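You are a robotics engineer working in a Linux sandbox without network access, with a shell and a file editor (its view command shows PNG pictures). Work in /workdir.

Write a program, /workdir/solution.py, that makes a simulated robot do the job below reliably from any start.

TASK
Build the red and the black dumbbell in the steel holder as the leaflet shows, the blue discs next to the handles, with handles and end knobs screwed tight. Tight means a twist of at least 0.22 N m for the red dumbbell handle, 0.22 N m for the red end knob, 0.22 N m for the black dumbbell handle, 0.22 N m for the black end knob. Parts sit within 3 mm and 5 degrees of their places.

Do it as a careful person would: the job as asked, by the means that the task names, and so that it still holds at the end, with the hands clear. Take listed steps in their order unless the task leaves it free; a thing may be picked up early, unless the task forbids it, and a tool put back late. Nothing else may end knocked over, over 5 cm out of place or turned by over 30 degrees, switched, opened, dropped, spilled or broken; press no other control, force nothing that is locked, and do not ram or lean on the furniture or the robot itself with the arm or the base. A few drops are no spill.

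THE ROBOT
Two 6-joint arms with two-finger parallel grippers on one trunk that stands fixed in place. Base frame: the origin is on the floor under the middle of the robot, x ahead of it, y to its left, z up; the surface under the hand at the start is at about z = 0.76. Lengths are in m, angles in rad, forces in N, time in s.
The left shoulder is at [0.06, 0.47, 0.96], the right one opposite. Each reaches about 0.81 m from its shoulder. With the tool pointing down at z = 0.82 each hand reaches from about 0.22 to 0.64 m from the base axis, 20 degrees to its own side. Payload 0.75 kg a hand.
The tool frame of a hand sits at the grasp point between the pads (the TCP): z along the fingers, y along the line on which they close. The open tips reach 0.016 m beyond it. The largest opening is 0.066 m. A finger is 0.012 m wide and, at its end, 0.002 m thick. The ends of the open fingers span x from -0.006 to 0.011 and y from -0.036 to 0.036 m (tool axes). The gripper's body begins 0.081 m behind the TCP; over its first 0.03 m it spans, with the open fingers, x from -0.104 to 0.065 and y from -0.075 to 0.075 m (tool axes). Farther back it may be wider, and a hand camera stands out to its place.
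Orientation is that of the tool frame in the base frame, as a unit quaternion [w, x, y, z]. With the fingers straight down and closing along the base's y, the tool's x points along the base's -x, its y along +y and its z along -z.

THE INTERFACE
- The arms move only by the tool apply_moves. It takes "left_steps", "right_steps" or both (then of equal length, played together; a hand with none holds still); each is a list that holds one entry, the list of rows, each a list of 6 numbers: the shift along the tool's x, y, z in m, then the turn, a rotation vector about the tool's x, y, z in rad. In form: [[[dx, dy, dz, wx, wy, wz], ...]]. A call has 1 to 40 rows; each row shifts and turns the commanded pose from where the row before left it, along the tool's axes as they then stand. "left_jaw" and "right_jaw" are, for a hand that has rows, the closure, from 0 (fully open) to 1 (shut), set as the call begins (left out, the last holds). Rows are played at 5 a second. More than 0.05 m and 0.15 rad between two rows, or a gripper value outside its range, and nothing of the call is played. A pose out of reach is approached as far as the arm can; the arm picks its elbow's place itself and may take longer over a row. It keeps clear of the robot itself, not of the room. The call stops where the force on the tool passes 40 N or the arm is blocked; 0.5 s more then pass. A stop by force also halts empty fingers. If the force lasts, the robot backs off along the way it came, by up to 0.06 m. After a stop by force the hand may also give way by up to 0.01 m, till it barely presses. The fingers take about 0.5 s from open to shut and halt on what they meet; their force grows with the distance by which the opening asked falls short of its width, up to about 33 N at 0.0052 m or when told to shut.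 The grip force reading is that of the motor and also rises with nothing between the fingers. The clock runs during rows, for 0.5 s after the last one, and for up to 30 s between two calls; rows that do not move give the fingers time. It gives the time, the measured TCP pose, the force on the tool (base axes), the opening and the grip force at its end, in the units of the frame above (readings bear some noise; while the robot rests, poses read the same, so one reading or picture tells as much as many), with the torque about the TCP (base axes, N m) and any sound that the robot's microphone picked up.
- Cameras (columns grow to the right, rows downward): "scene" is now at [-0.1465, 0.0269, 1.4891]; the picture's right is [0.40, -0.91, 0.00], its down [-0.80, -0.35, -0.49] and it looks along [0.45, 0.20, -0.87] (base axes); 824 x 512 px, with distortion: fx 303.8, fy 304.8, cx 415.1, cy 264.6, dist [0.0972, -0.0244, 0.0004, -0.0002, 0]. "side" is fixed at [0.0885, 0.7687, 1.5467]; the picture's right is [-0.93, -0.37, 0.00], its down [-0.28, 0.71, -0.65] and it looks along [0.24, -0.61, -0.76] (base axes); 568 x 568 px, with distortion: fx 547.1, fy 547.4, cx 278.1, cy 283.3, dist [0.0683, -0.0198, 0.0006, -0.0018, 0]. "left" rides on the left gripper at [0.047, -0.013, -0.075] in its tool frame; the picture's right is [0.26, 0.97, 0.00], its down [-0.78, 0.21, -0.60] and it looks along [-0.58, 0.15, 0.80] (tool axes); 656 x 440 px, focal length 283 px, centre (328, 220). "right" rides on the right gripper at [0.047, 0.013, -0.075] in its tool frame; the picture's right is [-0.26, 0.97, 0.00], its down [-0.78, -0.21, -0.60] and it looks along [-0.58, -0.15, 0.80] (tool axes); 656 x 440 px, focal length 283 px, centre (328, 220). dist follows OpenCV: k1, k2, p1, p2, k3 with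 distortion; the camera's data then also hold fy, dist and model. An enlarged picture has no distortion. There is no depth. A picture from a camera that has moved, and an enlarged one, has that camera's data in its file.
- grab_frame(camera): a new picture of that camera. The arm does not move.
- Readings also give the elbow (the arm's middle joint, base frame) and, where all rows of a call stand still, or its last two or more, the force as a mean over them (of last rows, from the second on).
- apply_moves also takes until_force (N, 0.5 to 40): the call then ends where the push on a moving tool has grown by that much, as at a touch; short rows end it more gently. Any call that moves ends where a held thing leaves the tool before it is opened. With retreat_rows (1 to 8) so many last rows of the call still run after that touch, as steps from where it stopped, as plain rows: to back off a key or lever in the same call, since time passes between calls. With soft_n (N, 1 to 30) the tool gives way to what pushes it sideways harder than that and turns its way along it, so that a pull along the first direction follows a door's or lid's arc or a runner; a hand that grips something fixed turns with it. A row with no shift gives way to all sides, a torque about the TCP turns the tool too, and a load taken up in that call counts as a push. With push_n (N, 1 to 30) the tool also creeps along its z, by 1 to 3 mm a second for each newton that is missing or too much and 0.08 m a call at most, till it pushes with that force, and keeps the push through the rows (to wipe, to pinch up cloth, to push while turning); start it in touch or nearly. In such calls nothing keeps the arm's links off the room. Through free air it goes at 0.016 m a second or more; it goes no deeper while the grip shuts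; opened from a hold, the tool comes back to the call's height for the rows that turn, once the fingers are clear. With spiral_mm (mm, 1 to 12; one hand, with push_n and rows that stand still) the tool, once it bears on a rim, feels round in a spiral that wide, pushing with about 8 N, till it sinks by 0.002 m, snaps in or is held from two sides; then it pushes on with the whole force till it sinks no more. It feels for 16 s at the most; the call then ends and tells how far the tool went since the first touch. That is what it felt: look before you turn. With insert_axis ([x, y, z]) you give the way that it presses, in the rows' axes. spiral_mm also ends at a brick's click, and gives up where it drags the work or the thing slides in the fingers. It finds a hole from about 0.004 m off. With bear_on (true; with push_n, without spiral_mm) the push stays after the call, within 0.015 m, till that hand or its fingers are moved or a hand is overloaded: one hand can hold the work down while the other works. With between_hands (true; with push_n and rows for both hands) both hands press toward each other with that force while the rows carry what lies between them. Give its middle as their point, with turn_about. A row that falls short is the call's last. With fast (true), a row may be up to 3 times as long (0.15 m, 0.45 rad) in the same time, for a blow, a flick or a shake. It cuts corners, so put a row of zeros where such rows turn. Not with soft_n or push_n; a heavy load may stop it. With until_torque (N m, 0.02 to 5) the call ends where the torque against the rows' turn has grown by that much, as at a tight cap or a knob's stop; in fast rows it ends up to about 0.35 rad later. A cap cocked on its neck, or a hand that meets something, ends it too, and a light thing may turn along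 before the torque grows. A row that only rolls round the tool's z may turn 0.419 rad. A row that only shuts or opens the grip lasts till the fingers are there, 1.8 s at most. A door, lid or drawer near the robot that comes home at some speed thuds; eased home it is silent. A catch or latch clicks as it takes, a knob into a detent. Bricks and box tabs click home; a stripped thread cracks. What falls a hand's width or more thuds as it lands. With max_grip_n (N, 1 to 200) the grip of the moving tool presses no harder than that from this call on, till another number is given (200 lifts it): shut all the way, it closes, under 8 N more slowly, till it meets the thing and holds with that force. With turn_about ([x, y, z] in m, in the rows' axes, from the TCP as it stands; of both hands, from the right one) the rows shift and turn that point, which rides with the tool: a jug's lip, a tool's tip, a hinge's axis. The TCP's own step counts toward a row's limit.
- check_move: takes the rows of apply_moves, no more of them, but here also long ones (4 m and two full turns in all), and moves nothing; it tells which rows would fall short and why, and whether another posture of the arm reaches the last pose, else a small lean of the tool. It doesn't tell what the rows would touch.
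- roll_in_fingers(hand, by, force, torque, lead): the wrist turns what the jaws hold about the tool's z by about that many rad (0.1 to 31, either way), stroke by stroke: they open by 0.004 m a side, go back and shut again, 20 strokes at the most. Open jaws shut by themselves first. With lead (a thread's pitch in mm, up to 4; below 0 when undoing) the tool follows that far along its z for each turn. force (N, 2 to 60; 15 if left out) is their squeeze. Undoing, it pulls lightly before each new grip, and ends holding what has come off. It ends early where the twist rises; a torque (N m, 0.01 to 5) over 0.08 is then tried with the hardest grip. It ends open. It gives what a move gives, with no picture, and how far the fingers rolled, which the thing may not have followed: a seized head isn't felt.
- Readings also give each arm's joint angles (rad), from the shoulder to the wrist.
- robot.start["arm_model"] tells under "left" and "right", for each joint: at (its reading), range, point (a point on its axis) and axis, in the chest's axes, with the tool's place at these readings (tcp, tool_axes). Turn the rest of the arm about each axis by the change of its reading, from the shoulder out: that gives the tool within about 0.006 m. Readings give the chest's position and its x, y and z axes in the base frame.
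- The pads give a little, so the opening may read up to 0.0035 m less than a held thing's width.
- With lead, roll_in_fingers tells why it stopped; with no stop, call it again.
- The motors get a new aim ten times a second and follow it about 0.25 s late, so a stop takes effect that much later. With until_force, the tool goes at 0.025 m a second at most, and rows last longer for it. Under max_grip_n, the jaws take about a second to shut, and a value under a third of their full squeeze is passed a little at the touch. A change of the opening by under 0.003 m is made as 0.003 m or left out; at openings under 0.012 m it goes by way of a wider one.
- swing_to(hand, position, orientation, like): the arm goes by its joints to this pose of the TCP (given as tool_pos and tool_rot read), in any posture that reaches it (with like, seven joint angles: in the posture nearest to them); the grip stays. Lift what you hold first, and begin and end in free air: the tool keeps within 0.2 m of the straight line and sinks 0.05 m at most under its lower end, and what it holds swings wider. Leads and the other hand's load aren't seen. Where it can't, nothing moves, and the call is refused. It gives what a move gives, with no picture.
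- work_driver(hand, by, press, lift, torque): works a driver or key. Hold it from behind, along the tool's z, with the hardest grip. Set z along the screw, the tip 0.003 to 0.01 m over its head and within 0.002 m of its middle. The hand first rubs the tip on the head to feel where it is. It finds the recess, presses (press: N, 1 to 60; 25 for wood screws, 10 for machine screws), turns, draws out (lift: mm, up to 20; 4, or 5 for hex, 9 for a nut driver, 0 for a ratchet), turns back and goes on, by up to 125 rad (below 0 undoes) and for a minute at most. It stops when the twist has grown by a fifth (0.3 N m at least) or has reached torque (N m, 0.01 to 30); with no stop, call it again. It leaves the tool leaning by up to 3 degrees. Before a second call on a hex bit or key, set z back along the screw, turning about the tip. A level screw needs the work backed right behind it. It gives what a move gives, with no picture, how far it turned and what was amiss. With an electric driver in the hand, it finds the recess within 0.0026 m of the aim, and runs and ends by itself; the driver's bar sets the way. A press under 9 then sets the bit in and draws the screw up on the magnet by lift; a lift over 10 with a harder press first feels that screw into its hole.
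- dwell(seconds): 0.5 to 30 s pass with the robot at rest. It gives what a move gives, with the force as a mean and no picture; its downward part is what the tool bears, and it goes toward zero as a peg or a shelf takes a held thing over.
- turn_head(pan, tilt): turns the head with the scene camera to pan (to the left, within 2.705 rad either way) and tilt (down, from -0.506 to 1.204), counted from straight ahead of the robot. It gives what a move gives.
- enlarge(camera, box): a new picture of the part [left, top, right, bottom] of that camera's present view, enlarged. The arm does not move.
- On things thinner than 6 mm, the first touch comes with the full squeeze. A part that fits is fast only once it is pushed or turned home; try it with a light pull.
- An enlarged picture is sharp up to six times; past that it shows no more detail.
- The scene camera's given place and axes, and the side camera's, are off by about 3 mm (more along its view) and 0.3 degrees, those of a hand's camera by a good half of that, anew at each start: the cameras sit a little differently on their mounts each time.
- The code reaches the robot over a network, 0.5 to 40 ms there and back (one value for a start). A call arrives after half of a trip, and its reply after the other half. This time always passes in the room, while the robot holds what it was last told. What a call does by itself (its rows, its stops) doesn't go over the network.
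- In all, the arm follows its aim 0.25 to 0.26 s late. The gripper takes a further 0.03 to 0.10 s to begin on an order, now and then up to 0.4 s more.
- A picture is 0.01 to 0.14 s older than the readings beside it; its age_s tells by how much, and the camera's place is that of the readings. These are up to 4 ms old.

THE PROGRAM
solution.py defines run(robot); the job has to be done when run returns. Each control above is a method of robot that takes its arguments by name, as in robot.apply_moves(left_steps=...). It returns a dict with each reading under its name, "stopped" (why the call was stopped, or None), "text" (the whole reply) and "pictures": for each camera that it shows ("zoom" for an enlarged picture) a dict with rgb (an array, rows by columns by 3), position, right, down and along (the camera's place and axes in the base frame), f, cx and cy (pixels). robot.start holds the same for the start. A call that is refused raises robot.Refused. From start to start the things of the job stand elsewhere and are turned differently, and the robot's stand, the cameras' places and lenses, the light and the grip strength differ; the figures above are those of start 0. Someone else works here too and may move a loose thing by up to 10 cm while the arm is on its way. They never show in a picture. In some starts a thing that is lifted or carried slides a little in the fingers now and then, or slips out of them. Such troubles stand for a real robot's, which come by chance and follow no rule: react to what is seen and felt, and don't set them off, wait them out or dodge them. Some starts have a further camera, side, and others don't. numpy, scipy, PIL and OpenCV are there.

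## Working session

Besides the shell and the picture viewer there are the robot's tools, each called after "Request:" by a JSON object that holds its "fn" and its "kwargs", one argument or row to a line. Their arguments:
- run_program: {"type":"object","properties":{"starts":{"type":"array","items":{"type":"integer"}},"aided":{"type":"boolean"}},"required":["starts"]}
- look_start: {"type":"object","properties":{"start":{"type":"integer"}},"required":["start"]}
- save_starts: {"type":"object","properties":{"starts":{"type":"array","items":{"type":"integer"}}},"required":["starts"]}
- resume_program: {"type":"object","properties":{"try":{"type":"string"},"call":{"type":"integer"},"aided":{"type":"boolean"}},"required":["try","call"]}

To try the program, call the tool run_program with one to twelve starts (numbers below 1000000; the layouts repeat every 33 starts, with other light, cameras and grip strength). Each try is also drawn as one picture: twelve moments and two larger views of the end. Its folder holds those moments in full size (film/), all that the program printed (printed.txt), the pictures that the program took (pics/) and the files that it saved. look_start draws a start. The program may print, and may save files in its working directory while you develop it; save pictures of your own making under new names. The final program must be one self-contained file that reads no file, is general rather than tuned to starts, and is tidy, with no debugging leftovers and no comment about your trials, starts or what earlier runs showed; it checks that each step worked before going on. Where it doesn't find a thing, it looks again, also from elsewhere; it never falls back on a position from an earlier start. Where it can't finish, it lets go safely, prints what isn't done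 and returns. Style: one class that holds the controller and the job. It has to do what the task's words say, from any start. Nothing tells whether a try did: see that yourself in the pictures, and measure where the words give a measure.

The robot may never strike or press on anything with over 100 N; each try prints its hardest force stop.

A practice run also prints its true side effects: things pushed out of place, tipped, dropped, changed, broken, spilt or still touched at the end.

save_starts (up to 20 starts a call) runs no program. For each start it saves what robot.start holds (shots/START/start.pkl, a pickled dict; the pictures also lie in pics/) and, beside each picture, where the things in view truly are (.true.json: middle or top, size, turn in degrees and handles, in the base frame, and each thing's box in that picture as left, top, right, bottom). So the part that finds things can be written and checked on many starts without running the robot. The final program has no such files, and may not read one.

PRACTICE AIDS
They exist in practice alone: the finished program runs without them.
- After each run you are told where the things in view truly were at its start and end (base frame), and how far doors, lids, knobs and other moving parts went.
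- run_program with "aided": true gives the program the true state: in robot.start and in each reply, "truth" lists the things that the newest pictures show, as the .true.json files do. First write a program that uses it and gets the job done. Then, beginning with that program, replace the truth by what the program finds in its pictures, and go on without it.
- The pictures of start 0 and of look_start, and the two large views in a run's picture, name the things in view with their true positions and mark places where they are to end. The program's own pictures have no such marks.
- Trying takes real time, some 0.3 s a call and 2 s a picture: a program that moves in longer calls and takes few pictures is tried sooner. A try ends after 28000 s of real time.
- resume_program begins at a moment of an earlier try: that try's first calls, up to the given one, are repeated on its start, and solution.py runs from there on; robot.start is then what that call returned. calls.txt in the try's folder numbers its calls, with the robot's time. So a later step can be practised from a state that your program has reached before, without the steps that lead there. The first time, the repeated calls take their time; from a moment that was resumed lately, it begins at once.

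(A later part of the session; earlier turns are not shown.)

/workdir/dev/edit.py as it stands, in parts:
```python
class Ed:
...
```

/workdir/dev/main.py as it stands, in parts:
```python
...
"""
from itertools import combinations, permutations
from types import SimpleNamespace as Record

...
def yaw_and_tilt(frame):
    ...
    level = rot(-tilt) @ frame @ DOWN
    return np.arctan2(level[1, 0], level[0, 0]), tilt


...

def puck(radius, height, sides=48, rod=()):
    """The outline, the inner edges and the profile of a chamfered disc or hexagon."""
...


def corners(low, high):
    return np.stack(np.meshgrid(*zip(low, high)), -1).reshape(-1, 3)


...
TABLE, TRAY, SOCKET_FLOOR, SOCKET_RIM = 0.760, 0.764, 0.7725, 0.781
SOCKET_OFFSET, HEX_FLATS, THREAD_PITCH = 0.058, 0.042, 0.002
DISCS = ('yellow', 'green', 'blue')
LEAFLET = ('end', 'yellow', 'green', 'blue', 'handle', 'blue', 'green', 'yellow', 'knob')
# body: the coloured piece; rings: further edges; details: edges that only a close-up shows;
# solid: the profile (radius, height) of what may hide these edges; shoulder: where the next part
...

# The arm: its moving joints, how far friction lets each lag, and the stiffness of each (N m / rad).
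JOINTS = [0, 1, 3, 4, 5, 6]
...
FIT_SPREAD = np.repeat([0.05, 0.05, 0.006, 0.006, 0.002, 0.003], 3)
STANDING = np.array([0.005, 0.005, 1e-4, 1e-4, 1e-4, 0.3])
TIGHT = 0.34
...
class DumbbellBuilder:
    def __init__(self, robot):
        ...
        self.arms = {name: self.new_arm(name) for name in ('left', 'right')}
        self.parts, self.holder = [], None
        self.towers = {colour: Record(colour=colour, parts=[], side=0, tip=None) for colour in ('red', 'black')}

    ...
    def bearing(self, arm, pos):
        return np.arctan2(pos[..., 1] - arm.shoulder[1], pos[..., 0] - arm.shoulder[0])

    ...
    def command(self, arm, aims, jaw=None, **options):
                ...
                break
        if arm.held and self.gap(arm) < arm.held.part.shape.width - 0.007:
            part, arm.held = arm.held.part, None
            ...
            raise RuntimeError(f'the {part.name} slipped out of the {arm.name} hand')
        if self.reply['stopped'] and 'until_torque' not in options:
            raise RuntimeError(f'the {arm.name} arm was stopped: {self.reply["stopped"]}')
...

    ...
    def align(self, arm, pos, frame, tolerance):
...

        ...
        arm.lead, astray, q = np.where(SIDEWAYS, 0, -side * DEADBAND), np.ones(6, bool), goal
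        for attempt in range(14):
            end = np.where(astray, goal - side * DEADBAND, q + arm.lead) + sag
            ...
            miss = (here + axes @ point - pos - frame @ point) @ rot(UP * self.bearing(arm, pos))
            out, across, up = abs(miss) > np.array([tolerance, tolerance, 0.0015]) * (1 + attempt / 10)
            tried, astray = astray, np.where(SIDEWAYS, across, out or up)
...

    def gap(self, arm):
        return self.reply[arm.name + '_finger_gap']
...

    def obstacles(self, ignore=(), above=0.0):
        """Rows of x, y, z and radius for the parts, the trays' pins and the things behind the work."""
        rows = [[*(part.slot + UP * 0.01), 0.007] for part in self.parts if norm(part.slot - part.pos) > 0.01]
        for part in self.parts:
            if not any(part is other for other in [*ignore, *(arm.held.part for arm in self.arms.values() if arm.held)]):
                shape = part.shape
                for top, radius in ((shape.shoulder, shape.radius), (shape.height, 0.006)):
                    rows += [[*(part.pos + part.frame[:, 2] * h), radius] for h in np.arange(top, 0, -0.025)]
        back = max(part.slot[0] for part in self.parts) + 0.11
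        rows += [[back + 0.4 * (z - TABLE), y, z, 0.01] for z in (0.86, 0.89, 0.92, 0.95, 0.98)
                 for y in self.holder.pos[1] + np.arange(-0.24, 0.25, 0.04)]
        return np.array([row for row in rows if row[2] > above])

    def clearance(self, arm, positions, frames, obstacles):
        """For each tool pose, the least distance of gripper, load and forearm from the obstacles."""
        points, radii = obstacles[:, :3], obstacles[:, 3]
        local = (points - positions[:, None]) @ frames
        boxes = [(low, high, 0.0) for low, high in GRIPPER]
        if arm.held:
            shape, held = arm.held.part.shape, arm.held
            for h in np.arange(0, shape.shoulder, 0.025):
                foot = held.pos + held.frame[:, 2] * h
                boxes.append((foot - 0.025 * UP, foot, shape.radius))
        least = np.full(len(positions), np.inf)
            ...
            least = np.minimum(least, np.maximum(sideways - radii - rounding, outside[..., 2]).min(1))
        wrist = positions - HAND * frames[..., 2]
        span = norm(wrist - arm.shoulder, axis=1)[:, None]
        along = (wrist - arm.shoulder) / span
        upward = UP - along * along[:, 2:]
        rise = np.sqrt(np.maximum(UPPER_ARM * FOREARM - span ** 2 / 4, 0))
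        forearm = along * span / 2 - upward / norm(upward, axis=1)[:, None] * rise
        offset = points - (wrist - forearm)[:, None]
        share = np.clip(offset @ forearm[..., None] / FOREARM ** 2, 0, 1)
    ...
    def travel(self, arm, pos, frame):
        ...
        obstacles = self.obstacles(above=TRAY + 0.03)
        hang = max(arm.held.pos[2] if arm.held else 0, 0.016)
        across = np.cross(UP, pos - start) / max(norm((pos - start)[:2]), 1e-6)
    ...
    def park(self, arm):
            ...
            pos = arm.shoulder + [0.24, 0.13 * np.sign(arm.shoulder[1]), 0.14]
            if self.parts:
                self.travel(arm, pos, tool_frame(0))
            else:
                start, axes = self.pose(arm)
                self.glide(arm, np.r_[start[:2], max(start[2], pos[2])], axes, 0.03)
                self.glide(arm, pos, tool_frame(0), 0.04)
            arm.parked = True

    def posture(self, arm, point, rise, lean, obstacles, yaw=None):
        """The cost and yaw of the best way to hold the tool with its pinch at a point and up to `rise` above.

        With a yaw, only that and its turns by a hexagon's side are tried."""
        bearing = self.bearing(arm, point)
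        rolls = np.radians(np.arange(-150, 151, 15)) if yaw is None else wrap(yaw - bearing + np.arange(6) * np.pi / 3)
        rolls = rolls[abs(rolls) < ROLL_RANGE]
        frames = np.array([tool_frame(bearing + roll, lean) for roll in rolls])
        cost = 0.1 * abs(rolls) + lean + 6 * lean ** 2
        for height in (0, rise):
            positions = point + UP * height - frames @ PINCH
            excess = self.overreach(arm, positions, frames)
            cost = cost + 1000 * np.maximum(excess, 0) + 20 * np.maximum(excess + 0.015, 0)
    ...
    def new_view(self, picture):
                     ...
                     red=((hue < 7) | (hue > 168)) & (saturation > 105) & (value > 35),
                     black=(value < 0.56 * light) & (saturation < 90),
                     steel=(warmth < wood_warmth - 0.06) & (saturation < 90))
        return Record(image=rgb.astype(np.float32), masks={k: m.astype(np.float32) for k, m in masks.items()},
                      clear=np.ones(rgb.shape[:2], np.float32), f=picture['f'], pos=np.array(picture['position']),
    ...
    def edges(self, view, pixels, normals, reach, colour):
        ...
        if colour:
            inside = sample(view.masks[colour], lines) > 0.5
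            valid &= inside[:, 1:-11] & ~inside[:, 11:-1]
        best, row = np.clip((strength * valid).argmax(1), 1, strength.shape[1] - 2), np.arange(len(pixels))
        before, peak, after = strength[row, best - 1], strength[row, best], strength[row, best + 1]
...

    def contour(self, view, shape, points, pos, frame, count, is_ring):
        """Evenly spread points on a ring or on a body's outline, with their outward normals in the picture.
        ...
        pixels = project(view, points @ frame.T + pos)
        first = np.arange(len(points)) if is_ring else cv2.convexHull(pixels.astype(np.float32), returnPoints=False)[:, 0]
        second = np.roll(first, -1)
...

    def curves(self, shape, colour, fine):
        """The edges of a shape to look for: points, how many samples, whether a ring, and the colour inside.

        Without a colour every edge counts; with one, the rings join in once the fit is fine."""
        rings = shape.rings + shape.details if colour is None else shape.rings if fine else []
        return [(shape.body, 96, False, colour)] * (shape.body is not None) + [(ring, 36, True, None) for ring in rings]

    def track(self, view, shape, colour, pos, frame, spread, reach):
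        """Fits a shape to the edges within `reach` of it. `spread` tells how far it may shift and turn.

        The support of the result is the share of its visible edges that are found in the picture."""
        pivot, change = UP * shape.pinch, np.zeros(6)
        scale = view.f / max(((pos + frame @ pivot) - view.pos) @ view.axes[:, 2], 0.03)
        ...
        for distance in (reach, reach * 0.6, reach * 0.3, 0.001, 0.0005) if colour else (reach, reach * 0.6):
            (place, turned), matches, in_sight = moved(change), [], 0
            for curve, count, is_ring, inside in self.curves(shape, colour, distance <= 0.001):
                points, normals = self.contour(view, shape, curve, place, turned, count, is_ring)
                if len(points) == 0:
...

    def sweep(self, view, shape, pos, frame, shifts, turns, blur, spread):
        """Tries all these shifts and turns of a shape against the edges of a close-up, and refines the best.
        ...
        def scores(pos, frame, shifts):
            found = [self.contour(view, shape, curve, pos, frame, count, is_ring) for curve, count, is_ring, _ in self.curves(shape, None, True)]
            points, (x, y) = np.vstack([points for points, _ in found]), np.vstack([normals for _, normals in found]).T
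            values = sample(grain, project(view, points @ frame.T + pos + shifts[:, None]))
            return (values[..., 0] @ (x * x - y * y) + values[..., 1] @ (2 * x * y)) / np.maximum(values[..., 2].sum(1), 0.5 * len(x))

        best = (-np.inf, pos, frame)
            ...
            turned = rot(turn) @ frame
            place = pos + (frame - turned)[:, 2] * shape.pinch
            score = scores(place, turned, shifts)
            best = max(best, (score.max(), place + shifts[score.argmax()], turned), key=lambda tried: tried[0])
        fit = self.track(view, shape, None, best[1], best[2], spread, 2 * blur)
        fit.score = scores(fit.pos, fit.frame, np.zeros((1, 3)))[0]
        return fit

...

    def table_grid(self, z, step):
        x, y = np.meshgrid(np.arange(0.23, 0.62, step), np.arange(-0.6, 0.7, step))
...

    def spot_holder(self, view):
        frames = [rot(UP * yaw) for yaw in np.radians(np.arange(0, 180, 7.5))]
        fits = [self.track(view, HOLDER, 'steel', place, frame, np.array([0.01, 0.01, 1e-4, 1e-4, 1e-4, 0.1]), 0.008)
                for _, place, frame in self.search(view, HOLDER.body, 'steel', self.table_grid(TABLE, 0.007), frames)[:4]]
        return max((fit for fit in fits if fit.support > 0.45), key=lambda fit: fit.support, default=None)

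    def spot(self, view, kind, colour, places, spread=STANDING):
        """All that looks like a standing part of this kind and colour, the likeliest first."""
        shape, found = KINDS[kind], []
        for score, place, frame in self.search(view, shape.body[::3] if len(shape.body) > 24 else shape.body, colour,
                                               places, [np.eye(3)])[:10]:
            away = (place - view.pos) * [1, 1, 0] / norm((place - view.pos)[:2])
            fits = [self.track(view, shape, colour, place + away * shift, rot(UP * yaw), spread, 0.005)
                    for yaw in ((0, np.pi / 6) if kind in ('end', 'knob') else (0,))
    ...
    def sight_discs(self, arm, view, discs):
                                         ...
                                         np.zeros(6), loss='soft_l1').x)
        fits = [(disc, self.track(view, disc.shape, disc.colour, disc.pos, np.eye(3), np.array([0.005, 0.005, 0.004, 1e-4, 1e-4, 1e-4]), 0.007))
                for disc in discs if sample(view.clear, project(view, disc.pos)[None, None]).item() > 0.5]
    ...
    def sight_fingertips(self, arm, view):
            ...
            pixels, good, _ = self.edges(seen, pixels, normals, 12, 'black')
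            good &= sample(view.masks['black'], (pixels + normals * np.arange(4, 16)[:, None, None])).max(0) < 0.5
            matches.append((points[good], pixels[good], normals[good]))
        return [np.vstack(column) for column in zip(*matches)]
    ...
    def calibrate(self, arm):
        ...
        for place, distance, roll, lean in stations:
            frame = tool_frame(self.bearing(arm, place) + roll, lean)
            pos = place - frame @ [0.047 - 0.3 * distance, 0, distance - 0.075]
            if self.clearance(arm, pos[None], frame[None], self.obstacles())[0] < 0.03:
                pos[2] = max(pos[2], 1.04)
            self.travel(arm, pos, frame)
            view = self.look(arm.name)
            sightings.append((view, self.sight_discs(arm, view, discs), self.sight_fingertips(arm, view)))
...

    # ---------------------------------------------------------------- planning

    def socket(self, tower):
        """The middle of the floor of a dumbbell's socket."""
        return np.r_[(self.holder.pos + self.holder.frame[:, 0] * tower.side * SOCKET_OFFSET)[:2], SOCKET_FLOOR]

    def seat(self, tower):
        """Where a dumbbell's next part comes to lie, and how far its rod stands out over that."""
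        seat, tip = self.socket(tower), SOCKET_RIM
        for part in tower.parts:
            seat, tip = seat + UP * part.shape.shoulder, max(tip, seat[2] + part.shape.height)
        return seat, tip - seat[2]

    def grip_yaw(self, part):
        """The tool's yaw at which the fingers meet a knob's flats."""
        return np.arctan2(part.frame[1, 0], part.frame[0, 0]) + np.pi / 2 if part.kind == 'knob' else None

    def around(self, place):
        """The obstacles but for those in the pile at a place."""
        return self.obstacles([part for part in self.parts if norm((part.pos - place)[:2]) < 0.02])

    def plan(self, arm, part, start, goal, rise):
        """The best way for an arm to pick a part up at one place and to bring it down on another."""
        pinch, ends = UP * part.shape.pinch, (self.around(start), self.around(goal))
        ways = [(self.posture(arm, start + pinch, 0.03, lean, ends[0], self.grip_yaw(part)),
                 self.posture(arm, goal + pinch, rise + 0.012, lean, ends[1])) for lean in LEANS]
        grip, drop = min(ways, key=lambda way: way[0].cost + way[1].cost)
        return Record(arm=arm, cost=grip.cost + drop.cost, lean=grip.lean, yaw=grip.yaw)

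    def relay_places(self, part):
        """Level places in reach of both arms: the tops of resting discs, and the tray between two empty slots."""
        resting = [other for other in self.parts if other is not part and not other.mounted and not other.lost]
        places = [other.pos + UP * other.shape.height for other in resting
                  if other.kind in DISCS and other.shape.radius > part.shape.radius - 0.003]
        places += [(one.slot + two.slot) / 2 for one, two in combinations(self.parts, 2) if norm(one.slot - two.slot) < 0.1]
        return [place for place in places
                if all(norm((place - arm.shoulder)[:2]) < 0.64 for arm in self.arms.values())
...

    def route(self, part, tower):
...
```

View /workdir/dev/m1.png

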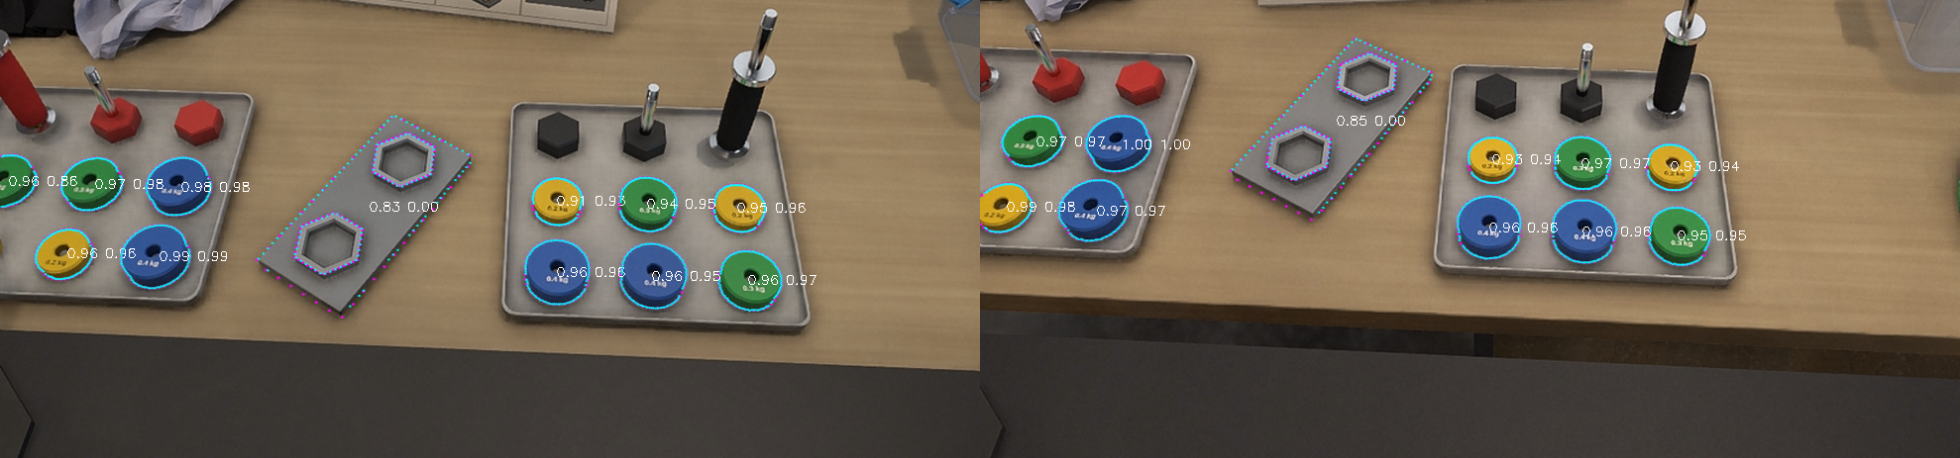

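```bash
cd /workdir && cp dev/main.py dev/main_v1.py && cat > dev/p1.py <<'E'
import sys; sys.path.insert(0,'/workdir/dev')
from edit import Ed
e=Ed()
# ---------------------------------------------------------------- shapes
e.cut('def puck(','def corners(','''def puck(radius, height, sides=48, holes=(), rod=()):
    """The shape of a chamfered disc or hexagon, with a hole's edges or a rod on top."""
    profile = [(radius - 0.002, 0), (radius, 0.002), (radius, height - 0.002), (radius - 0.002, height)]
    rod = [(r, z + height) for r, z in rod]
    details = [lathe([edge], sides) for edge in profile] + [lathe([edge]) for edge in (*holes, *rod[-1:])]
    core = radius * np.cos(np.pi / sides)
    return dict(body=lathe(profile, sides), hull=lathe(profile, sides), rings=[], details=details + [lathe(rod, 24)] if rod else details,
                solid=[(core - 0.001, 0.0013), (core, 0.002), (core, height - 0.002), (core - 0.001, height - 0.0013), *rod],
                radius=radius, shoulder=height, height=rod[-1][1] if rod else height)


def disc(radius, height, mass):
    holes = [(0.0077, 0), (0.0065, 0.0012), (0.0065, height - 0.0012), (0.0077, height)]
    return Record(**puck(radius, height, holes=holes), grip=(0.010, 2 * radius), turning_grip=(0.010, 2 * radius), mass=mass)


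def resting(shape, frame):
    """The way from the spot under the middle of a part that rests in this attitude to its origin."""
    points = shape.hull @ frame.T
    return -np.r_[points.mean(0)[:2], points[:, 2].min()]


def tilt_of(frame):
    return np.arccos(np.clip(frame[2, 2], -1, 1))


def heading(vector):
    return np.arctan2(vector[..., 1], vector[..., 0])


''')
e.cut("SOCKET_OFFSET, HEX_FLATS","DISCS = (","SOCKET_OFFSET, HEX_FLATS, THREAD_PITCH = 0.058, 0.042, 0.00175\n")
e.cut("# body: the coloured piece","# The arm: its moving",'''# Profiles, as (radius, height).
ROD = [(0.006, 0.0001), (0.0061, 0.055), (0.0059, 0.0643), (0.0049, 0.065), (0.0049, 0.067)]
RUBBER = [(0.014, 0.012), (0.0152, 0.03), (0.016, 0.062), (0.0152, 0.094), (0.014, 0.112)]
SPINDLE = [(0.02, 0.001), (0.02, 0.007), *RUBBER, (0.02, 0.117), (0.02, 0.123), (0.019, 0.124), *((r, z + 0.124) for r, z in ROD)]
# body: the coloured piece; hull: what it rests on; rings: further edges; details: edges that only a
# close-up shows; solid: the profile that may hide these edges; shoulder: where the next part comes
# to lie; grip: the height and width at which it is carried; turning_grip: the same, for screwing it
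# and for standing it up; thread: how far over its seat it rests before it is screwed.
KINDS = dict(
    yellow=disc(0.024, 0.015, 0.2), green=disc(0.027, 0.0175, 0.3), blue=disc(0.029, 0.020, 0.4),
    knob=Record(**puck(0.02425, 0.022, 6, holes=[(0.0065, 0)]), grip=(0.011, HEX_FLATS), turning_grip=(0.014, HEX_FLATS), mass=0.22),
    end=Record(**puck(0.02425, 0.022, 6, rod=ROD), grip=(0.074, 0.012), turning_grip=(0.068, 0.012), mass=0.3),
    handle=Record(body=lathe(RUBBER, 24), hull=lathe([(0.02, 0), (0.02, 0.124)]), rings=[lathe([SPINDLE[i]]) for i in (1, 8)],
                  details=[lathe([SPINDLE[i]]) for i in (0, 7, 9, -1)] + [lathe(SPINDLE[10:], 24)], solid=SPINDLE, radius=0.020,
                  shoulder=0.124, height=0.191, grip=(0.140, 0.012), turning_grip=(0.119, 0.040), mass=0.45))
THREADS = dict(handle=0.0053, knob=0.0106)
HOLDER = Record(body=corners((-0.105, -0.05, 0.001), (0.105, 0.05, 0.0095)), hull=np.zeros((1, 3)), details=[], solid=[],
                rings=[lathe([(0.0338, SOCKET_RIM - TABLE)], 6) + [side * SOCKET_OFFSET, 0, 0] for side in (-1, 1)])
ROD_TIP = Record(body=None, rings=[], details=[lathe([ROD[i]], 32) - UP * 0.067 for i in (1, 2, 4)],
                 solid=[(r, z - 0.067) for r, z in ROD])
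# Attitudes in which a fallen part is looked for, and how far a fit may shift and turn from a guess.
ATTITUDES = [rot(UP * yaw) @ rot([0, tilt, 0]) for tilt, step, end in ((0, 1, 1), (90, 12, 180), (70, 20, 360), (45, 30, 360), (22, 45, 360))
             for tilt, yaw in np.radians([(tilt, yaw) for yaw in range(0, end, step)])]
STANDING, FALLEN = np.array([0.005, 0.005, 0, 0, 0, 0.3]), np.array([0.005, 0.005, 0.004, 0.12, 0.12, 0.12])

''')
e.rep(" and for standing it up; thread: how far over its seat it rests before it is screwed.\n"," and for standing it up.\n")
e.rep("THREADS = dict","# How far over their seats the threaded parts rest before they are screwed, and the twist that they get.\nTHREADS, TIGHT = dict")
e.rep("dict(handle=0.0053, knob=0.0106)","dict(handle=0.0053, knob=0.0106), 0.36")
e.cut("STANDING = np.array([0.005, 0.005, 1e-4","\n\nclass ","LEANS, MOST_LEAN = np.radians([0, 8, 14, 20, 26, 32, -14, -26]), np.radians(38)\nHEXAGON = np.arange(6) * np.pi / 3\n")
e.rep("self.parts, self.holder = [], None\n","self.parts, self.holder, self.bare_table, self.felt = [], None, [], []\n")
e.rep("side=0, tip=None)","side=0)")
e.rep("return np.arctan2(level[1, 0], level[0, 0]), tilt","return heading(level[:, 0]), tilt")
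e.rep("return np.arctan2(pos[..., 1] - arm.shoulder[1], pos[..., 0] - arm.shoulder[0])","return heading(pos - arm.shoulder)")
# ---------------------------------------------------------------- motion
e.cut("        if arm.held and self.gap(arm) <","        if self.reply['stopped'] and",'''        if arm.held and self.gap(arm) < arm.held.gap - 0.008:
            (pos, frame), part = self.pose(arm), arm.held.part
            part.pos, part.frame = np.r_[(pos + frame @ arm.held.pos)[:2], TRAY], np.eye(3)
            part.lost, arm.held = True, None
            raise RuntimeError(f'the {part.name} slipped out of the {arm.name} hand')
''')
e.rep("np.array([tolerance, tolerance, 0.0015]) * (1 + attempt / 10)","np.array([1, 1, 3]) * tolerance * (1 + attempt / 8)")
e.rep("for attempt in range(14):","for attempt in range(10):")
e.rep('''    def gap(self, arm):''','''    def sink(self, arm, height, slack, step=0.0015):
        """Goes down to a height, and presses on gently while it lags; tells whether it came within `slack`."""
        return any(self.plumb(arm, height - extra, step) - extra < slack for extra in (0, 0.003, 0.006))

    def gap(self, arm):''')
e.method('set_jaw','''
    def open_hand(self, arm):
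        for _ in range(3):
            self.command(arm, [arm.aim] * 2, jaw=0, max_grip_n=200)
            if self.gap(arm) > 0.063:
                break

    def shut_hand(self, arm, force=200):
        for _ in range(4):
            self.command(arm, [arm.aim] * 2, jaw=1, max_grip_n=force)
            if self.reply[arm.name + '_grasp_force'] > min(15, 0.7 * force):
                break
''')
e.method('obstacles','''
    def obstacles(self, ignore=(), above=0.0):
        """Rows of x, y, z and radius for the parts, the trays' pins, the things behind the work and all that was felt."""
        rows = [[*(part.slot + UP * 0.01), 0.007] for part in self.parts if norm(part.slot - part.pos) > 0.01] + self.felt
        for part in self.parts:
            if not any(part is other for other in [*ignore, *(arm.held.part for arm in self.arms.values() if arm.held)]):
                shape, bulge = part.shape, UP * np.sin(tilt_of(part.frame))
                for top, radius in ((shape.shoulder, shape.radius), (shape.height, 0.006)):
                    rows += [[*(part.pos + part.frame[:, 2] * h + bulge * radius), radius] for h in np.arange(top, 0, -0.025)]
        back = max(part.slot[0] for part in self.parts) + 0.11
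        rows += [[back + 0.4 * (z - TABLE), y, z, 0.01] for z in (0.86, 0.89, 0.92, 0.95, 0.98)
                 for y in self.holder.pos[1] + np.arange(-0.24, 0.25, 0.04)]
        return np.array([row for row in rows if row[2] > above])

    def forearm(self, arm, positions, frames):
        """For each tool pose, the wrist and the way to it from the elbow."""
        wrist = positions - HAND * frames[..., 2]
        span = norm(wrist - arm.shoulder, axis=1)[:, None]
        along = (wrist - arm.shoulder) / span
        upward = UP - along * along[:, 2:]
        rise = np.sqrt(np.maximum(UPPER_ARM * FOREARM - span ** 2 / 4, 0))
        return wrist, along * span / 2 - upward / norm(upward, axis=1)[:, None] * rise
''')
e.cut("        wrist = positions - HAND * frames[..., 2]\n        span = norm(wrist - arm.shoulder, axis=1)[:, None]\n        along = (wrist - arm.shoulder) / span\n        upward = UP - along * along[:, 2:]\n        rise = np.sqrt(np.maximum(UPPER_ARM * FOREARM - span ** 2 / 4, 0))\n        forearm =","        offset = points -","        wrist, forearm = self.forearm(arm, positions, frames)\n")
e.rep("hang = max(arm.held.pos[2] if arm.held else 0, 0.016)","hang = norm(arm.held.pos) if arm.held else 0.016")
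e.method('posture','''
    def strain(self, arm, point, rise, frames, obstacles):
        """For each attitude of the tool, the cost of having its pinch at a point and up to `rise` above.

        It grows near the end of the reach, near obstacles and the table, and with the wrist straight or bent hard."""
        cost, body = 0, np.vstack([corners(*box) for box in GRIPPER[:2]])
        for height in (0, rise):
            positions = point + UP * height - frames @ PINCH
            excess = self.overreach(arm, positions, frames)
            room = np.minimum(self.clearance(arm, positions, frames, obstacles), positions[:, 2] + (frames[:, 2] @ body.T).min(1) - TABLE)
            bend = np.arccos(np.clip((self.forearm(arm, positions, frames)[1] * frames[..., 2]).sum(1) / FOREARM, -1, 1))
            cost = (cost + 1000 * np.maximum(excess, 0) + 20 * np.maximum(excess + 0.015, 0)
                    + 3000 * np.maximum(0.018 - room, 0) ** 2 + 30 * np.maximum(abs(bend - 1.2) - 0.85, 0))
        return cost

    def posture(self, arm, point, rise, lean, obstacles, yaws=None):
        """The best of these yaws, or of all, for the tool to have its pinch at a point; with its cost."""
        bearing = self.bearing(arm, point)
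        rolls = np.radians(np.arange(-150, 151, 15)) if yaws is None else wrap(np.asarray(yaws) - bearing)
        frames = np.array([tool_frame(bearing + roll, lean) for roll in rolls])
        cost = (self.strain(arm, point, rise, frames, obstacles) + 0.1 * abs(rolls) + abs(lean) + 6 * lean ** 2
                + 100 * (abs(rolls) > ROLL_RANGE - abs(lean) / 3))
        return Record(arm=arm, cost=cost.min(), yaw=bearing + rolls[cost.argmin()], lean=lean)

    def station(self, arm, place, distance, roll, lean=0.0):
        """Takes the hand's camera to about this distance over a place, or higher where something is in the way."""
        frame = tool_frame(self.bearing(arm, place) + roll, lean)
        pos = place - frame @ [0.047 - 0.3 * distance, 0, distance - 0.075]
        while self.clearance(arm, *self.within_reach(arm, pos, frame), self.obstacles())[0] < 0.03 and pos[2] < 1.1:
            pos = pos + UP * 0.03
        self.travel(arm, pos, frame)
''')
e.cut("            frame = tool_frame(self.bearing(arm, place) + roll, lean)\n            pos = place - frame @ [0.047 - 0.3 * distance, 0, distance - 0.075]\n            if self","            view = self.look(arm.name)","            self.station(arm, place, distance, roll, lean)\n")
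# ---------------------------------------------------------------- seeing
e.rep("black=(value < 0.56 * light) & (saturation < 90),","black=np.clip(np.log(0.75 * light / (value + 1)), 0, 1.2) * (saturation < 90),")
e.rep("        return Record(image=rgb.astype(np.float32), masks={k: m.astype(np.float32) for k, m in masks.items()},","        return Record(image=rgb.astype(np.float32), masks={k: m.astype(np.float32) for k, m in dict(masks, wood=wood).items()},")
e.method('hide','''
    def hide(self, view, points, layer=None):
        """Blanks the part of a picture that a convex thing covers."""
        cv2.fillConvexPoly(view.clear if layer is None else layer, cv2.convexHull(project(view, points).astype(np.int32)), 0.0)
''')
e.method('search','''
    def search(self, view, shape, colour, places, frames):
        """Scores a shape that rests at many places: its colour should fill its outline and stop there.

        Gives (score, origin, frame) for the best poses that differ."""
        mask, rows = view.masks[colour], [np.zeros(13)]
        blurred, angles = cv2.blur(mask, (9, 9)), np.arange(16) * np.pi / 8
        for frame in frames:
            points = shape.body[::3 if len(shape.body) > 24 else 1] @ frame.T
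            origins = places + resting(shape, frame)
            origins = origins[sample(blurred, project(view, origins + points.mean(0))[None])[0] > 0.25]
            if len(origins) == 0:
                continue
            pixels = project(view, origins[:, None] + points)
            extreme = (pixels @ np.array([np.cos(angles), np.sin(angles)])).argmax(1)
            vertices = np.take_along_axis(pixels, extreme[..., None], 1)
            sides = np.roll(vertices, -1, 1) - vertices
            lengths = norm(sides, axis=2) + 1e-9
            margin = 0.005 * view.f / norm(origins - view.pos, axis=1)[:, None, None]
            outward = sides[..., ::-1] * [1, -1] / lengths[..., None] * margin
            score = 0
            for share in (1 / 6, 1 / 2, 5 / 6):
                rim = vertices + sides * share
                score = score + (sample(mask, rim - outward * 0.6) + sample(mask, rim - outward * 1.6)
                                 - sample(mask, rim + outward * 0.6) - sample(mask, rim + outward * 1.6)) / 6
            rows.append(np.c_[(score * lengths).sum(1) / lengths.sum(1), origins, np.tile(frame.ravel(), (len(origins), 1))])
        rows, peaks = np.vstack(rows), []
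        while rows[:, 0].max() > 0.25 and len(peaks) < 10:
            best = rows[rows[:, 0].argmax()].copy()
            peaks.append((best[0], best[1:4], best[4:].reshape(3, 3)))
            rows[np.hypot(norm(rows[:, 1:4] - best[1:4], axis=1), 0.1 * norm(rows[:, 6::3] - best[6::3], axis=1)) < 0.03, 0] = 0
        return peaks
''')
e.rep("""            inside = sample(view.masks[colour], lines) > 0.5
            valid &= inside[:, 1:-11] & ~inside[:, 11:-1]
""","""            inside = sample(view.masks[colour], lines)
            valid &= inside[:, 1:-11] - inside[:, 11:-1] > (0.3 if colour == 'black' else 0.5)
""")
e.rep("def contour(self, view, shape, points, pos, frame, count, is_ring):","def contour(self, view, shape, points, pos, frame, count):")
e.rep("        first = np.arange(len(points)) if is_ring else","        is_ring = np.ptp(points[:, 2]) == 0\n        first = np.arange(len(points)) if is_ring else")
e.method('curves','''
    def curves(self, shape, colour, fine):
        """The edges of a shape to look for: points, how many samples, and the colour inside.

        Without a colour every edge counts; with one, the rings join in once the fit is fine."""
        further = shape.rings + shape.details if colour is None else shape.rings if fine else []
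        return [(shape.body, 96, colour)] * (shape.body is not None) + [(points, 36, None) for points in further]
''')
e.rep("def track(self, view, shape, colour, pos, frame, spread, reach):","def track(self, view, shape, colour, pos, frame, spread, reach, pivot=0.0):")
e.rep('''`spread` tells how far it may shift and turn.

''','''`spread` tells how far it may shift, and turn
        about the point on its axis at the height `pivot`.

''')
e.rep("pivot, change = UP * shape.pinch, np.zeros(6)","pivot, change = UP * pivot, np.zeros(6)")
e.rep("for curve, count, is_ring, inside in","for curve, count, inside in")
e.rep("curve, place, turned, count, is_ring)","curve, place, turned, count)")
e.rep("(place, turned), matches, in_sight = moved(change), [], 0","(place, turned), matches, in_sight = moved(change), [(np.zeros((0, 3)), np.zeros((0, 2)), np.zeros((0, 2)))], 0")
e.rep("def sweep(self, view, shape, pos, frame, shifts, turns, blur, spread):","def sweep(self, view, shape, pos, frame, shifts, turns, blur, spread, pivot=0.0):")
e.rep("""run along the shape's, from 0 to 1.\"\"\"""","""run along the shape's, from 0 to 1;
        its evidence grows with every edge that is there and falls with every one that is not.\"\"\"""")
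e.rep("curve, pos, frame, count, is_ring) for curve, count, is_ring, _ in","curve, pos, frame, count) for curve, count, _ in")
e.rep("""            return (values[..., 0] @ (x * x - y * y) + values[..., 1] @ (2 * x * y)) / np.maximum(values[..., 2].sum(1), 0.5 * len(x))
""","""            total, count = values[..., 0] @ (x * x - y * y) + values[..., 1] @ (2 * x * y), np.maximum(values[..., 2].sum(1), 0.4 * len(x))
            return total / count, total - 0.4 * count
""")
e.rep("""[:, 2] * shape.pinch
            score = scores(place, turned, shifts)
""","""[:, 2] * pivot
            score = scores(place, turned, shifts)[0]
""")
e.rep("""spread, 2 * blur)
        fit.score = scores(fit.pos, fit.frame, np.zeros((1, 3)))[0]
""","""spread, 2 * blur, pivot)
        fit.score, fit.evidence = np.ravel(scores(fit.pos, fit.frame, np.zeros((1, 3))))
""")
e.method('table_grid','''
    def table_grid(self, z, step, depth=0.2):
        return [0.425, 0.05, z] + lattice((depth, step), (0.65, step), (0, 1))
''')
e.method('spot_holder','''
    def spot_holder(self, view):
        frames = [rot(UP * yaw) for yaw in np.radians(np.arange(0, 180, 7.5))]
        fits = [self.track(view, HOLDER, 'steel', place, frame, np.array([0.01, 0.01, 0, 0, 0, 0.1]), 0.008)
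                for _, place, frame in self.search(view, HOLDER, 'steel', self.table_grid(TABLE, 0.007), frames)[:5]]
        return max((fit for fit in fits if fit.support > 0.45), key=lambda fit: fit.support, default=None)

    def spot_bare_table(self, view):
        """Places on the table with nothing but wood around them."""
        places = self.table_grid(TABLE, 0.025)
        wood = sample(view.masks['wood'], project(view, places[:, None] + lathe([(r, 0) for r in (0.01, 0.025, 0.04, 0.05)], 24)))
        return list(places[wood.mean(1) > 0.98])
''')
e.method('spot','''
    def spot(self, view, kind, colour, places, frames=ATTITUDES[:1], spread=STANDING):
        """All that looks like a part of this kind and colour, the likeliest first."""
        shape, found = KINDS[kind], []
        for score, place, frame in self.search(view, shape, colour, places, frames):
            away = (place - view.pos) * [1, 1, 0] / norm((place - view.pos)[:2])
            fits = [self.track(view, shape, colour, place + away * shift, frame @ rot(UP * spin), spread, 0.005, shape.shoulder / 2)
                    for spin in ((0, np.pi / 6) if kind in ('end', 'knob') else (0,))
                    for shift in ((-0.007, 0, 0.007, 0.014) if kind == 'handle' else (0,))]
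            fit = max(fits, key=lambda fit: fit.support)
            fit.score = (score + 3 * fit.support) / 4
            if fit.score > 0.5:
                found.append(fit)
        return sorted(found, key=lambda fit: -fit.score)
''')
e.rep("""            if self.parts:
                return
        raise RuntimeError('the holder and the eighteen parts were not all found')
""","""            if self.parts:
                self.bare_table = self.spot_bare_table(view)
                return
        raise RuntimeError('the holder and the eighteen parts were not all found')

    def review(self):
        \"\"\"Looks the table over again, and follows the holder if it has been moved.\"\"\"
        for attempt in range(3):
            view = self.overview(attempt)
            self.bare_table, found = self.spot_bare_table(view), self.spot_holder(view)
            if found:
                break
        if found and norm(found.pos - self.holder.pos) > 0.008:
            if found.frame[:, 0] @ self.holder.frame[:, 0] < 0:
                found.frame = found.frame @ rot(UP * np.pi)
            turn = found.frame @ self.holder.frame.T
            for part in (part for part in self.parts if part.mounted):
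                part.pos, part.frame = found.pos + turn @ (part.pos - self.holder.pos), turn @ part.frame
            self.holder = found
""")
e.rep("np.array([0.005, 0.005, 0.004, 1e-4, 1e-4, 1e-4])","np.array([0.005, 0.005, 0.004, 0, 0, 0])")
e.rep(".max(0) < 0.5\n",".max(0) < 0.3\n")
e.save()
E
python3 dev/p1.py && cat > dev/p2.py <<'E'
import sys; sys.path.insert(0,'/workdir/dev')
from edit import Ed
e=Ed()
e.cut("    # ---------------------------------------------------------------- planning",None,'''    # ---------------------------------------------------------------- planning

    def socket(self, tower):
        """The middle of the floor of a dumbbell's socket."""
        return np.r_[(self.holder.pos + self.holder.frame[:, 0] * tower.side * SOCKET_OFFSET)[:2], SOCKET_FLOOR]

    def seat(self, tower):
        """Where a dumbbell's next part comes to lie, and how far its rod stands out over that."""
        seat, rise = self.socket(tower), SOCKET_RIM - SOCKET_FLOOR
        for part in tower.parts:
            seat, rise = part.pos + UP * part.shape.shoulder, max(rise, part.shape.height) - part.shape.shoulder
        return seat, rise

    def nearest_arm(self, place):
        return min(self.arms.values(), key=lambda arm: norm(place - arm.shoulder))

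    def grip_yaws(self, part):
        """The tool's yaws at which the fingers meet a knob's flats."""
        return heading(part.frame[:, 1]) + HEXAGON if part.kind == 'knob' else None

    def around(self, place):
        """The obstacles but for those in the pile at a place."""
        return self.obstacles([part for part in self.parts if norm((part.pos - place)[:2]) < 0.02])

    def plan(self, arm, part, start, goal, rise):
        """The best way for an arm to pick a part up at one place and to bring it down on another."""
        pinch, ends = UP * part.shape.grip[0], (self.around(start), self.around(goal))
        ways = [(self.posture(arm, start + pinch, 0.03, lean, ends[0], self.grip_yaws(part)),
                 self.posture(arm, goal + pinch, rise + 0.012, lean, ends[1])) for lean in LEANS]
        grip, drop = min(ways, key=lambda way: way[0].cost + way[1].cost)
        grip.cost += drop.cost
        return grip

    def level_places(self, part, pedestals):
        """Where a part can stand: on the bare table, on a tray between two slots, or on top of a resting disc."""
        places = self.bare_table + [(one.slot + two.slot) / 2 for one, two in combinations(self.parts, 2)
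                                    if norm(one.slot - two.slot) < 0.1]
        places += [other.pos + UP * other.shape.height for other in self.parts
                   if pedestals and other.kind in DISCS and other is not part and not other.mounted and not other.lost
                   and tilt_of(other.frame) < 0.03 and other.shape.radius > part.shape.radius - 0.003]
        rows = self.obstacles([part])
        return [place for place in places if (norm(rows[:, :2] - place[:2], axis=1) - rows[:, 3])[rows[:, 2] > place[2] + 0.003].min()
                > part.shape.radius + 0.003]

    def route(self, part, tower):
        """The plan for the first leg of a part's way, and the place of the relay if it takes both arms."""
        seat, rise = self.seat(tower)
        direct = min((self.plan(arm, part, part.pos, seat, rise) for arm in self.arms.values()), key=lambda way: way.cost)
        options = [(direct.cost, direct, None)]
        for place in self.level_places(part, pedestals=True) if direct.cost > 2 else []:
            if all(norm((place - arm.shoulder)[:2]) < 0.62 for arm in self.arms.values()) and norm(place - part.pos) > 0.03:
                builder = self.nearest_arm(seat)
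                onward = self.plan(builder, part, place, seat, rise).cost + 1.5
                for feeder in self.arms.values() if onward < direct.cost else []:
                    first = self.plan(feeder, part, part.pos, place, 0.01)
                    options.append((first.cost + onward, first, place))
        return min(options, key=lambda option: option[0])[1:]

    def choose(self, tower, kind):
        """Of two like discs, the one clear of the handles comes first, and the one that both arms reach last."""
        def rank(part):
            crowded = any(other.kind == 'handle' and 0 < norm(other.pos - part.pos) < 0.1 for other in self.parts)
            return crowded, -max(norm(part.pos - arm.shoulder) for arm in self.arms.values())

        return min((part for part in self.parts if part.kind == kind and part.owner == tower.colour and not part.mounted), key=rank)

    # ---------------------------------------------------------------- finding a part

    def hover(self, arm, part, pinch, frame):
        """Brings the open hand over a part, where the camera sees it between the fingers."""
        point = part.pos + part.frame[:, 2] * pinch
        top = part.pos[2] + part.frame[2, 2] * part.shape.height
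        aside = frame[:, 0] * [1, 1, 0] * (0.03 if part.kind == 'handle' else 0.005)
        self.travel(arm, np.r_[point[:2], max(top + 0.035, point[2] + 0.055)] + aside, frame)

    def refine(self, view, shape, guess, depth, turns):
        """Fits all the edges of a part near a guess: `depth` along the line of sight, and with these turns."""
        sight = guess.pos + guess.frame[:, 2] * shape.shoulder / 2 - view.pos
        side = 0.003 if len(turns) < 20 else 0.001
        shifts = lattice((side, 0.0005), (side, 0.0005), (depth, 0.0015)) @ [[1, 0, 0], [0, 1, 0], sight / sight[2]]
        return self.sweep(view, shape, guess.pos, guess.frame, shifts, turns, 0.0003,
                          np.r_[0.002, 0.002, 0.002, abs(turns).max(0)], shape.shoulder / 2)

    def locate(self, arm, part):
        """Corrects a resting part's place by the hand's camera; the part counts as lost if it is not there."""
        shape, fallen = part.shape, tilt_of(part.frame) > 0.1
        view = self.close_up(arm, part.pos + part.frame[:, 2] * shape.shoulder * 0.6, 0.14 + shape.shoulder)
        if part.kind == 'end' and part.mounted:
            shape, guesses = Record(**{**vars(shape), 'body': None, 'details': shape.details[2:]}), [part]
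        else:
            places = part.pos - resting(shape, part.frame) + lattice((0.024, 0.003), (0.024, 0.003), (0, 1))
            guesses = self.spot(view, part.kind, part.colour, places, [part.frame], FALLEN / 2 if fallen else STANDING)
        part.lost = True
        for guess in guesses[:1]:
            if part.mounted and part.kind in DISCS:
                self.hide_column(view, guess.pos, guess.frame, 0.008, shape.shoulder, 0.07)
            sway = (0.015, 0.015) if part.kind == 'handle' else (0, 1)
            spin = (0.06, 0.03) if part.kind in ('end', 'knob') else (0, 1)
            turns = lattice(*[(0.03, 0.03)] * 3) if fallen else lattice(sway, sway, spin)
            fit = self.refine(view, shape, guess, 0.0045 if part.mounted else 0.009, turns)
            if fit.score > 0.45:
                part.pos, part.frame, part.lost = fit.pos, fit.frame, False
        if part.lost:
            raise RuntimeError(f'the {part.name} is not where it was expected')

    def strays(self, view, part, places, frames):
        """What looks like a lost part in a picture, apart from the parts whose places are known."""
        for other in self.parts:
            if other.colour == part.colour and not other.lost:
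                self.hide(view, (other.shape.body * [1.1, 1.1, 1]) @ other.frame.T + other.pos, view.masks[part.colour])
        view.masks[part.colour] *= view.clear
        return self.spot(view, part.kind, part.colour, places, frames, FALLEN)

    def inspect(self, part, place, roll):
        """Looks closely at a place for a lost part in any attitude; tells whether it is there."""
        arm, shape = self.nearest_arm(place), part.shape
        self.use(arm)
        self.station(arm, place, 0.2 + 0.6 * shape.shoulder, roll)
        view = self.close_up(arm, place, 0.2 + shape.shoulder)
        places = np.r_[place[:2], TRAY + 0.008] + lattice((0.044, 0.004), (0.044, 0.004), (0.01, 0.01))
        fits = []
        for guess in self.strays(view, part, places, ATTITUDES)[:4]:
            flipped = Record(pos=guess.pos + guess.frame[:, 2] * shape.shoulder, frame=guess.frame * [1, -1, -1])
            ways = [max(guess, flipped, key=lambda way: way.frame[2, 2])] if part.kind in DISCS else [guess, flipped]
            fits += [self.refine(view, shape, way, 0.009, lattice(*[(0.05, 0.05)] * 3)) for way in ways]
        fit = max(fits, key=lambda fit: fit.evidence, default=None)
        if fit and fit.score > 0.55:
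            part.pos, part.frame, part.lost = fit.pos, fit.frame, False
        return not part.lost

    def seek(self, part):
        """Finds a lost part: where it was last, then by the head's camera, then by the hands' from above."""
        last = np.r_[part.pos[:2], TRAY + 0.01]
        if self.inspect(part, last, 0):
            return
        outlooks = [None, last, None, *(self.holder.pos + [x, y, 0] for x in (0.1, -0.08) for y in (0.12, -0.12))]
        for attempt, outlook in enumerate(outlooks):
            if outlook is None:
                view = self.overview(attempt)
            else:
                self.use(self.nearest_arm(outlook))
                self.station(self.nearest_arm(outlook), outlook, 0.4, 0)
                view = self.look(self.nearest_arm(outlook).name)
            seen = []
            for fit in self.strays(view, part, self.table_grid(TRAY, 0.006, 0.3), ATTITUDES[:16]):
                place = fit.pos + fit.frame[:, 2] * part.shape.shoulder / 2
                if 0.18 < norm(place - self.nearest_arm(place).shoulder) < 0.75 and all(norm(place - other) > 0.03 for other in seen):
                    seen.append(place)
            if any(self.inspect(part, place, roll) for place in seen[:3] for roll in (attempt % 3 - 1.0, 2.4)):
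                return
        raise RuntimeError(f'the {part.name} is nowhere to be seen')

    # ---------------------------------------------------------------- handling

    def pick(self, way, part, grip, force=200):
        """Grips a part at a height on its axis, and lifts it clear."""
        arm, (pinch, width), frame = way.arm, grip, tool_frame(way.yaw, way.lean)
        self.use(arm)
        for _ in range(3):
            expected = part.pos
            self.hover(arm, part, pinch, frame)
            self.locate(arm, part)
            if norm(part.pos - expected) < 0.008:
                break
        tilt = tilt_of(part.frame)
        if np.sin(tilt) > 0.3:
            frame = tool_frame(way.yaw + wrap(heading(part.frame[:, 2]) - way.yaw, np.pi), way.lean)
        elif part.kind == 'knob':
            frame = tool_frame(way.yaw + wrap(self.grip_yaws(part)[0] - way.yaw, np.pi / 3), way.lean)
        pos = part.pos + part.frame[:, 2] * pinch - frame @ PINCH
        above = pos + UP * max(part.shape.shoulder - pinch + 0.012, 0.008)
        self.glide(arm, np.r_[pos[:2], self.pose(arm)[0][2]], frame)
        self.glide(arm, above + UP * 0.012, frame)
        self.align(arm, above, frame, 0.0008)
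        self.sink(arm, pos[2], 0.002, 0.002)
        pos, frame = self.pose(arm)
        self.shut_hand(arm, force)
        if not -0.0045 < self.gap(arm) - width < (0.008 if part.kind == 'knob' and tilt > 0.1 else 0.002):
            self.felt += [[*(pos + frame @ [0, side * 0.035, 0.016]), 0.002] for side in (-1, 1)]
            raise RuntimeError(f'the {arm.name} hand did not get hold of the {part.name}')
        pos, frame = self.pose(arm)
        arm.held = Record(part=part, pinch=pinch, gap=self.gap(arm), pos=frame.T @ (part.pos - pos), frame=frame.T @ part.frame)
        arm.held.pos[1] = -arm.held.frame[1, 2] * pinch
        self.plumb(arm, pos[2] + 0.035 + pinch * np.sin(tilt))
        self.settle(arm)
        self.felt = []

    def check_hold(self, arm, swing=0.0):
        """Measures how the part sits in the fingers. It may have slid, or swung by up to `swing` about them."""
        held, shape = arm.held, arm.held.part.shape
        pos, frame = self.pose(arm)
        middle = held.pos + held.frame[:, 2] * shape.shoulder / 2
        view = self.on_tool(arm, self.close_up(arm, pos + frame @ middle, 0.09 + 0.4 * shape.shoulder + 2 * swing * held.pinch))
        sight = (middle - view.pos) * [1, 0, 1] / (middle - view.pos)[2]
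        spin, step = 0.06 if held.part.kind == 'end' else 0, 0.04 if held.pinch < 0.02 else 0.02
        for scope in (1, 3):
            shifts = lattice((0.002 * scope, 0.0005), (0.0005, 0.0005), (0.004 * scope, 0.001)) @ [[1, 0, 0], [0, 1, 0], sight]
            turns = [rotvec(rot([0, angle, 0]) @ rot(held.frame[:, 2] * twist))
                     for angle, twist in lattice((2 * step * scope + swing, step), (spin, 0.03))]
            fit = self.sweep(view, shape, held.pos, held.frame, shifts, turns, 0.0003,
                             np.array([0.002, 0.0005, 0.002, 0.01, 0.05, spin]), held.pinch)
            if fit.score > 0.55:
                held.pos, held.frame = fit.pos, fit.frame
                return

    def held_lean(self, arm):
        """The tool's lean at which the held part stands upright, or as nearly as the wrist allows."""
        return np.clip(np.arctan2(-arm.held.frame[0, 2], -arm.held.frame[2, 2]), -MOST_LEAN, MOST_LEAN)

    def upright(self, arm, yaw):
        """The tool's axes, near this yaw, at which the held part stands upright."""
        frame = tool_frame(yaw, self.held_lean(arm))
        rest = turn_between(frame @ arm.held.frame[:, 2], UP)
        return rot(rest) @ frame if norm(rest) < 0.15 else frame

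    def carrying_posture(self, arm, place, rise, yaws=None):
        return self.posture(arm, place + UP * arm.held.pinch, rise, self.held_lean(arm), self.around(place), yaws)

    def lower(self, arm, foot, frame, depth, slack, tolerance):
        """Brings the held part's origin to a point and sinks it; tells whether it went that deep, but for `slack`."""
        pos = foot - frame @ arm.held.pos
        self.glide(arm, pos + UP * 0.012, frame, 0.008)
        self.align(arm, pos, frame, tolerance)
        return self.sink(arm, pos[2] - depth, slack)

    def release(self, arm):
        """Lets the support take the held part's weight, opens, and rises clear of it."""
        held, loaded = arm.held, self.sag(arm, arm.anchor)
        self.command(arm, [arm.aim - loaded * share for share in (0.3, 0.6, 0.9, 0.9)])
        (pos, frame), part, arm.held = self.pose(arm), held.part, None
        part.pos, part.frame = pos + frame @ held.pos, rot(turn_between(frame @ held.frame[:, 2], UP)) @ frame @ held.frame
        self.open_hand(arm)
        self.withdraw(arm, part)

    def withdraw(self, arm, part):
        self.plumb(arm, max(part.pos[2] + part.shape.height + 0.035, self.pose(arm)[0][2] + 0.01), 0.006)
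        self.settle(arm)

    def set_down(self, arm, place=None):
        """Stands the held part on a place, or on the handiest free one."""
        part = arm.held.part
        self.check_hold(arm)
        if place is None:
            here = self.pose(arm)[0]
            places = sorted(self.level_places(part, pedestals=False), key=lambda place: norm(place - here))[:80]
            place = min(places, key=lambda place: self.carrying_posture(arm, place, 0.03).cost + 3 * norm(place - here), default=part.slot)
        yaw = self.carrying_posture(arm, place, 0.03).yaw
        frame = self.upright(arm, yaw)
        self.travel(arm, place + resting(part.shape, frame @ arm.held.frame) + UP * 0.035 - frame @ arm.held.pos, frame)
        self.check_hold(arm)
        frame = self.upright(arm, yaw)
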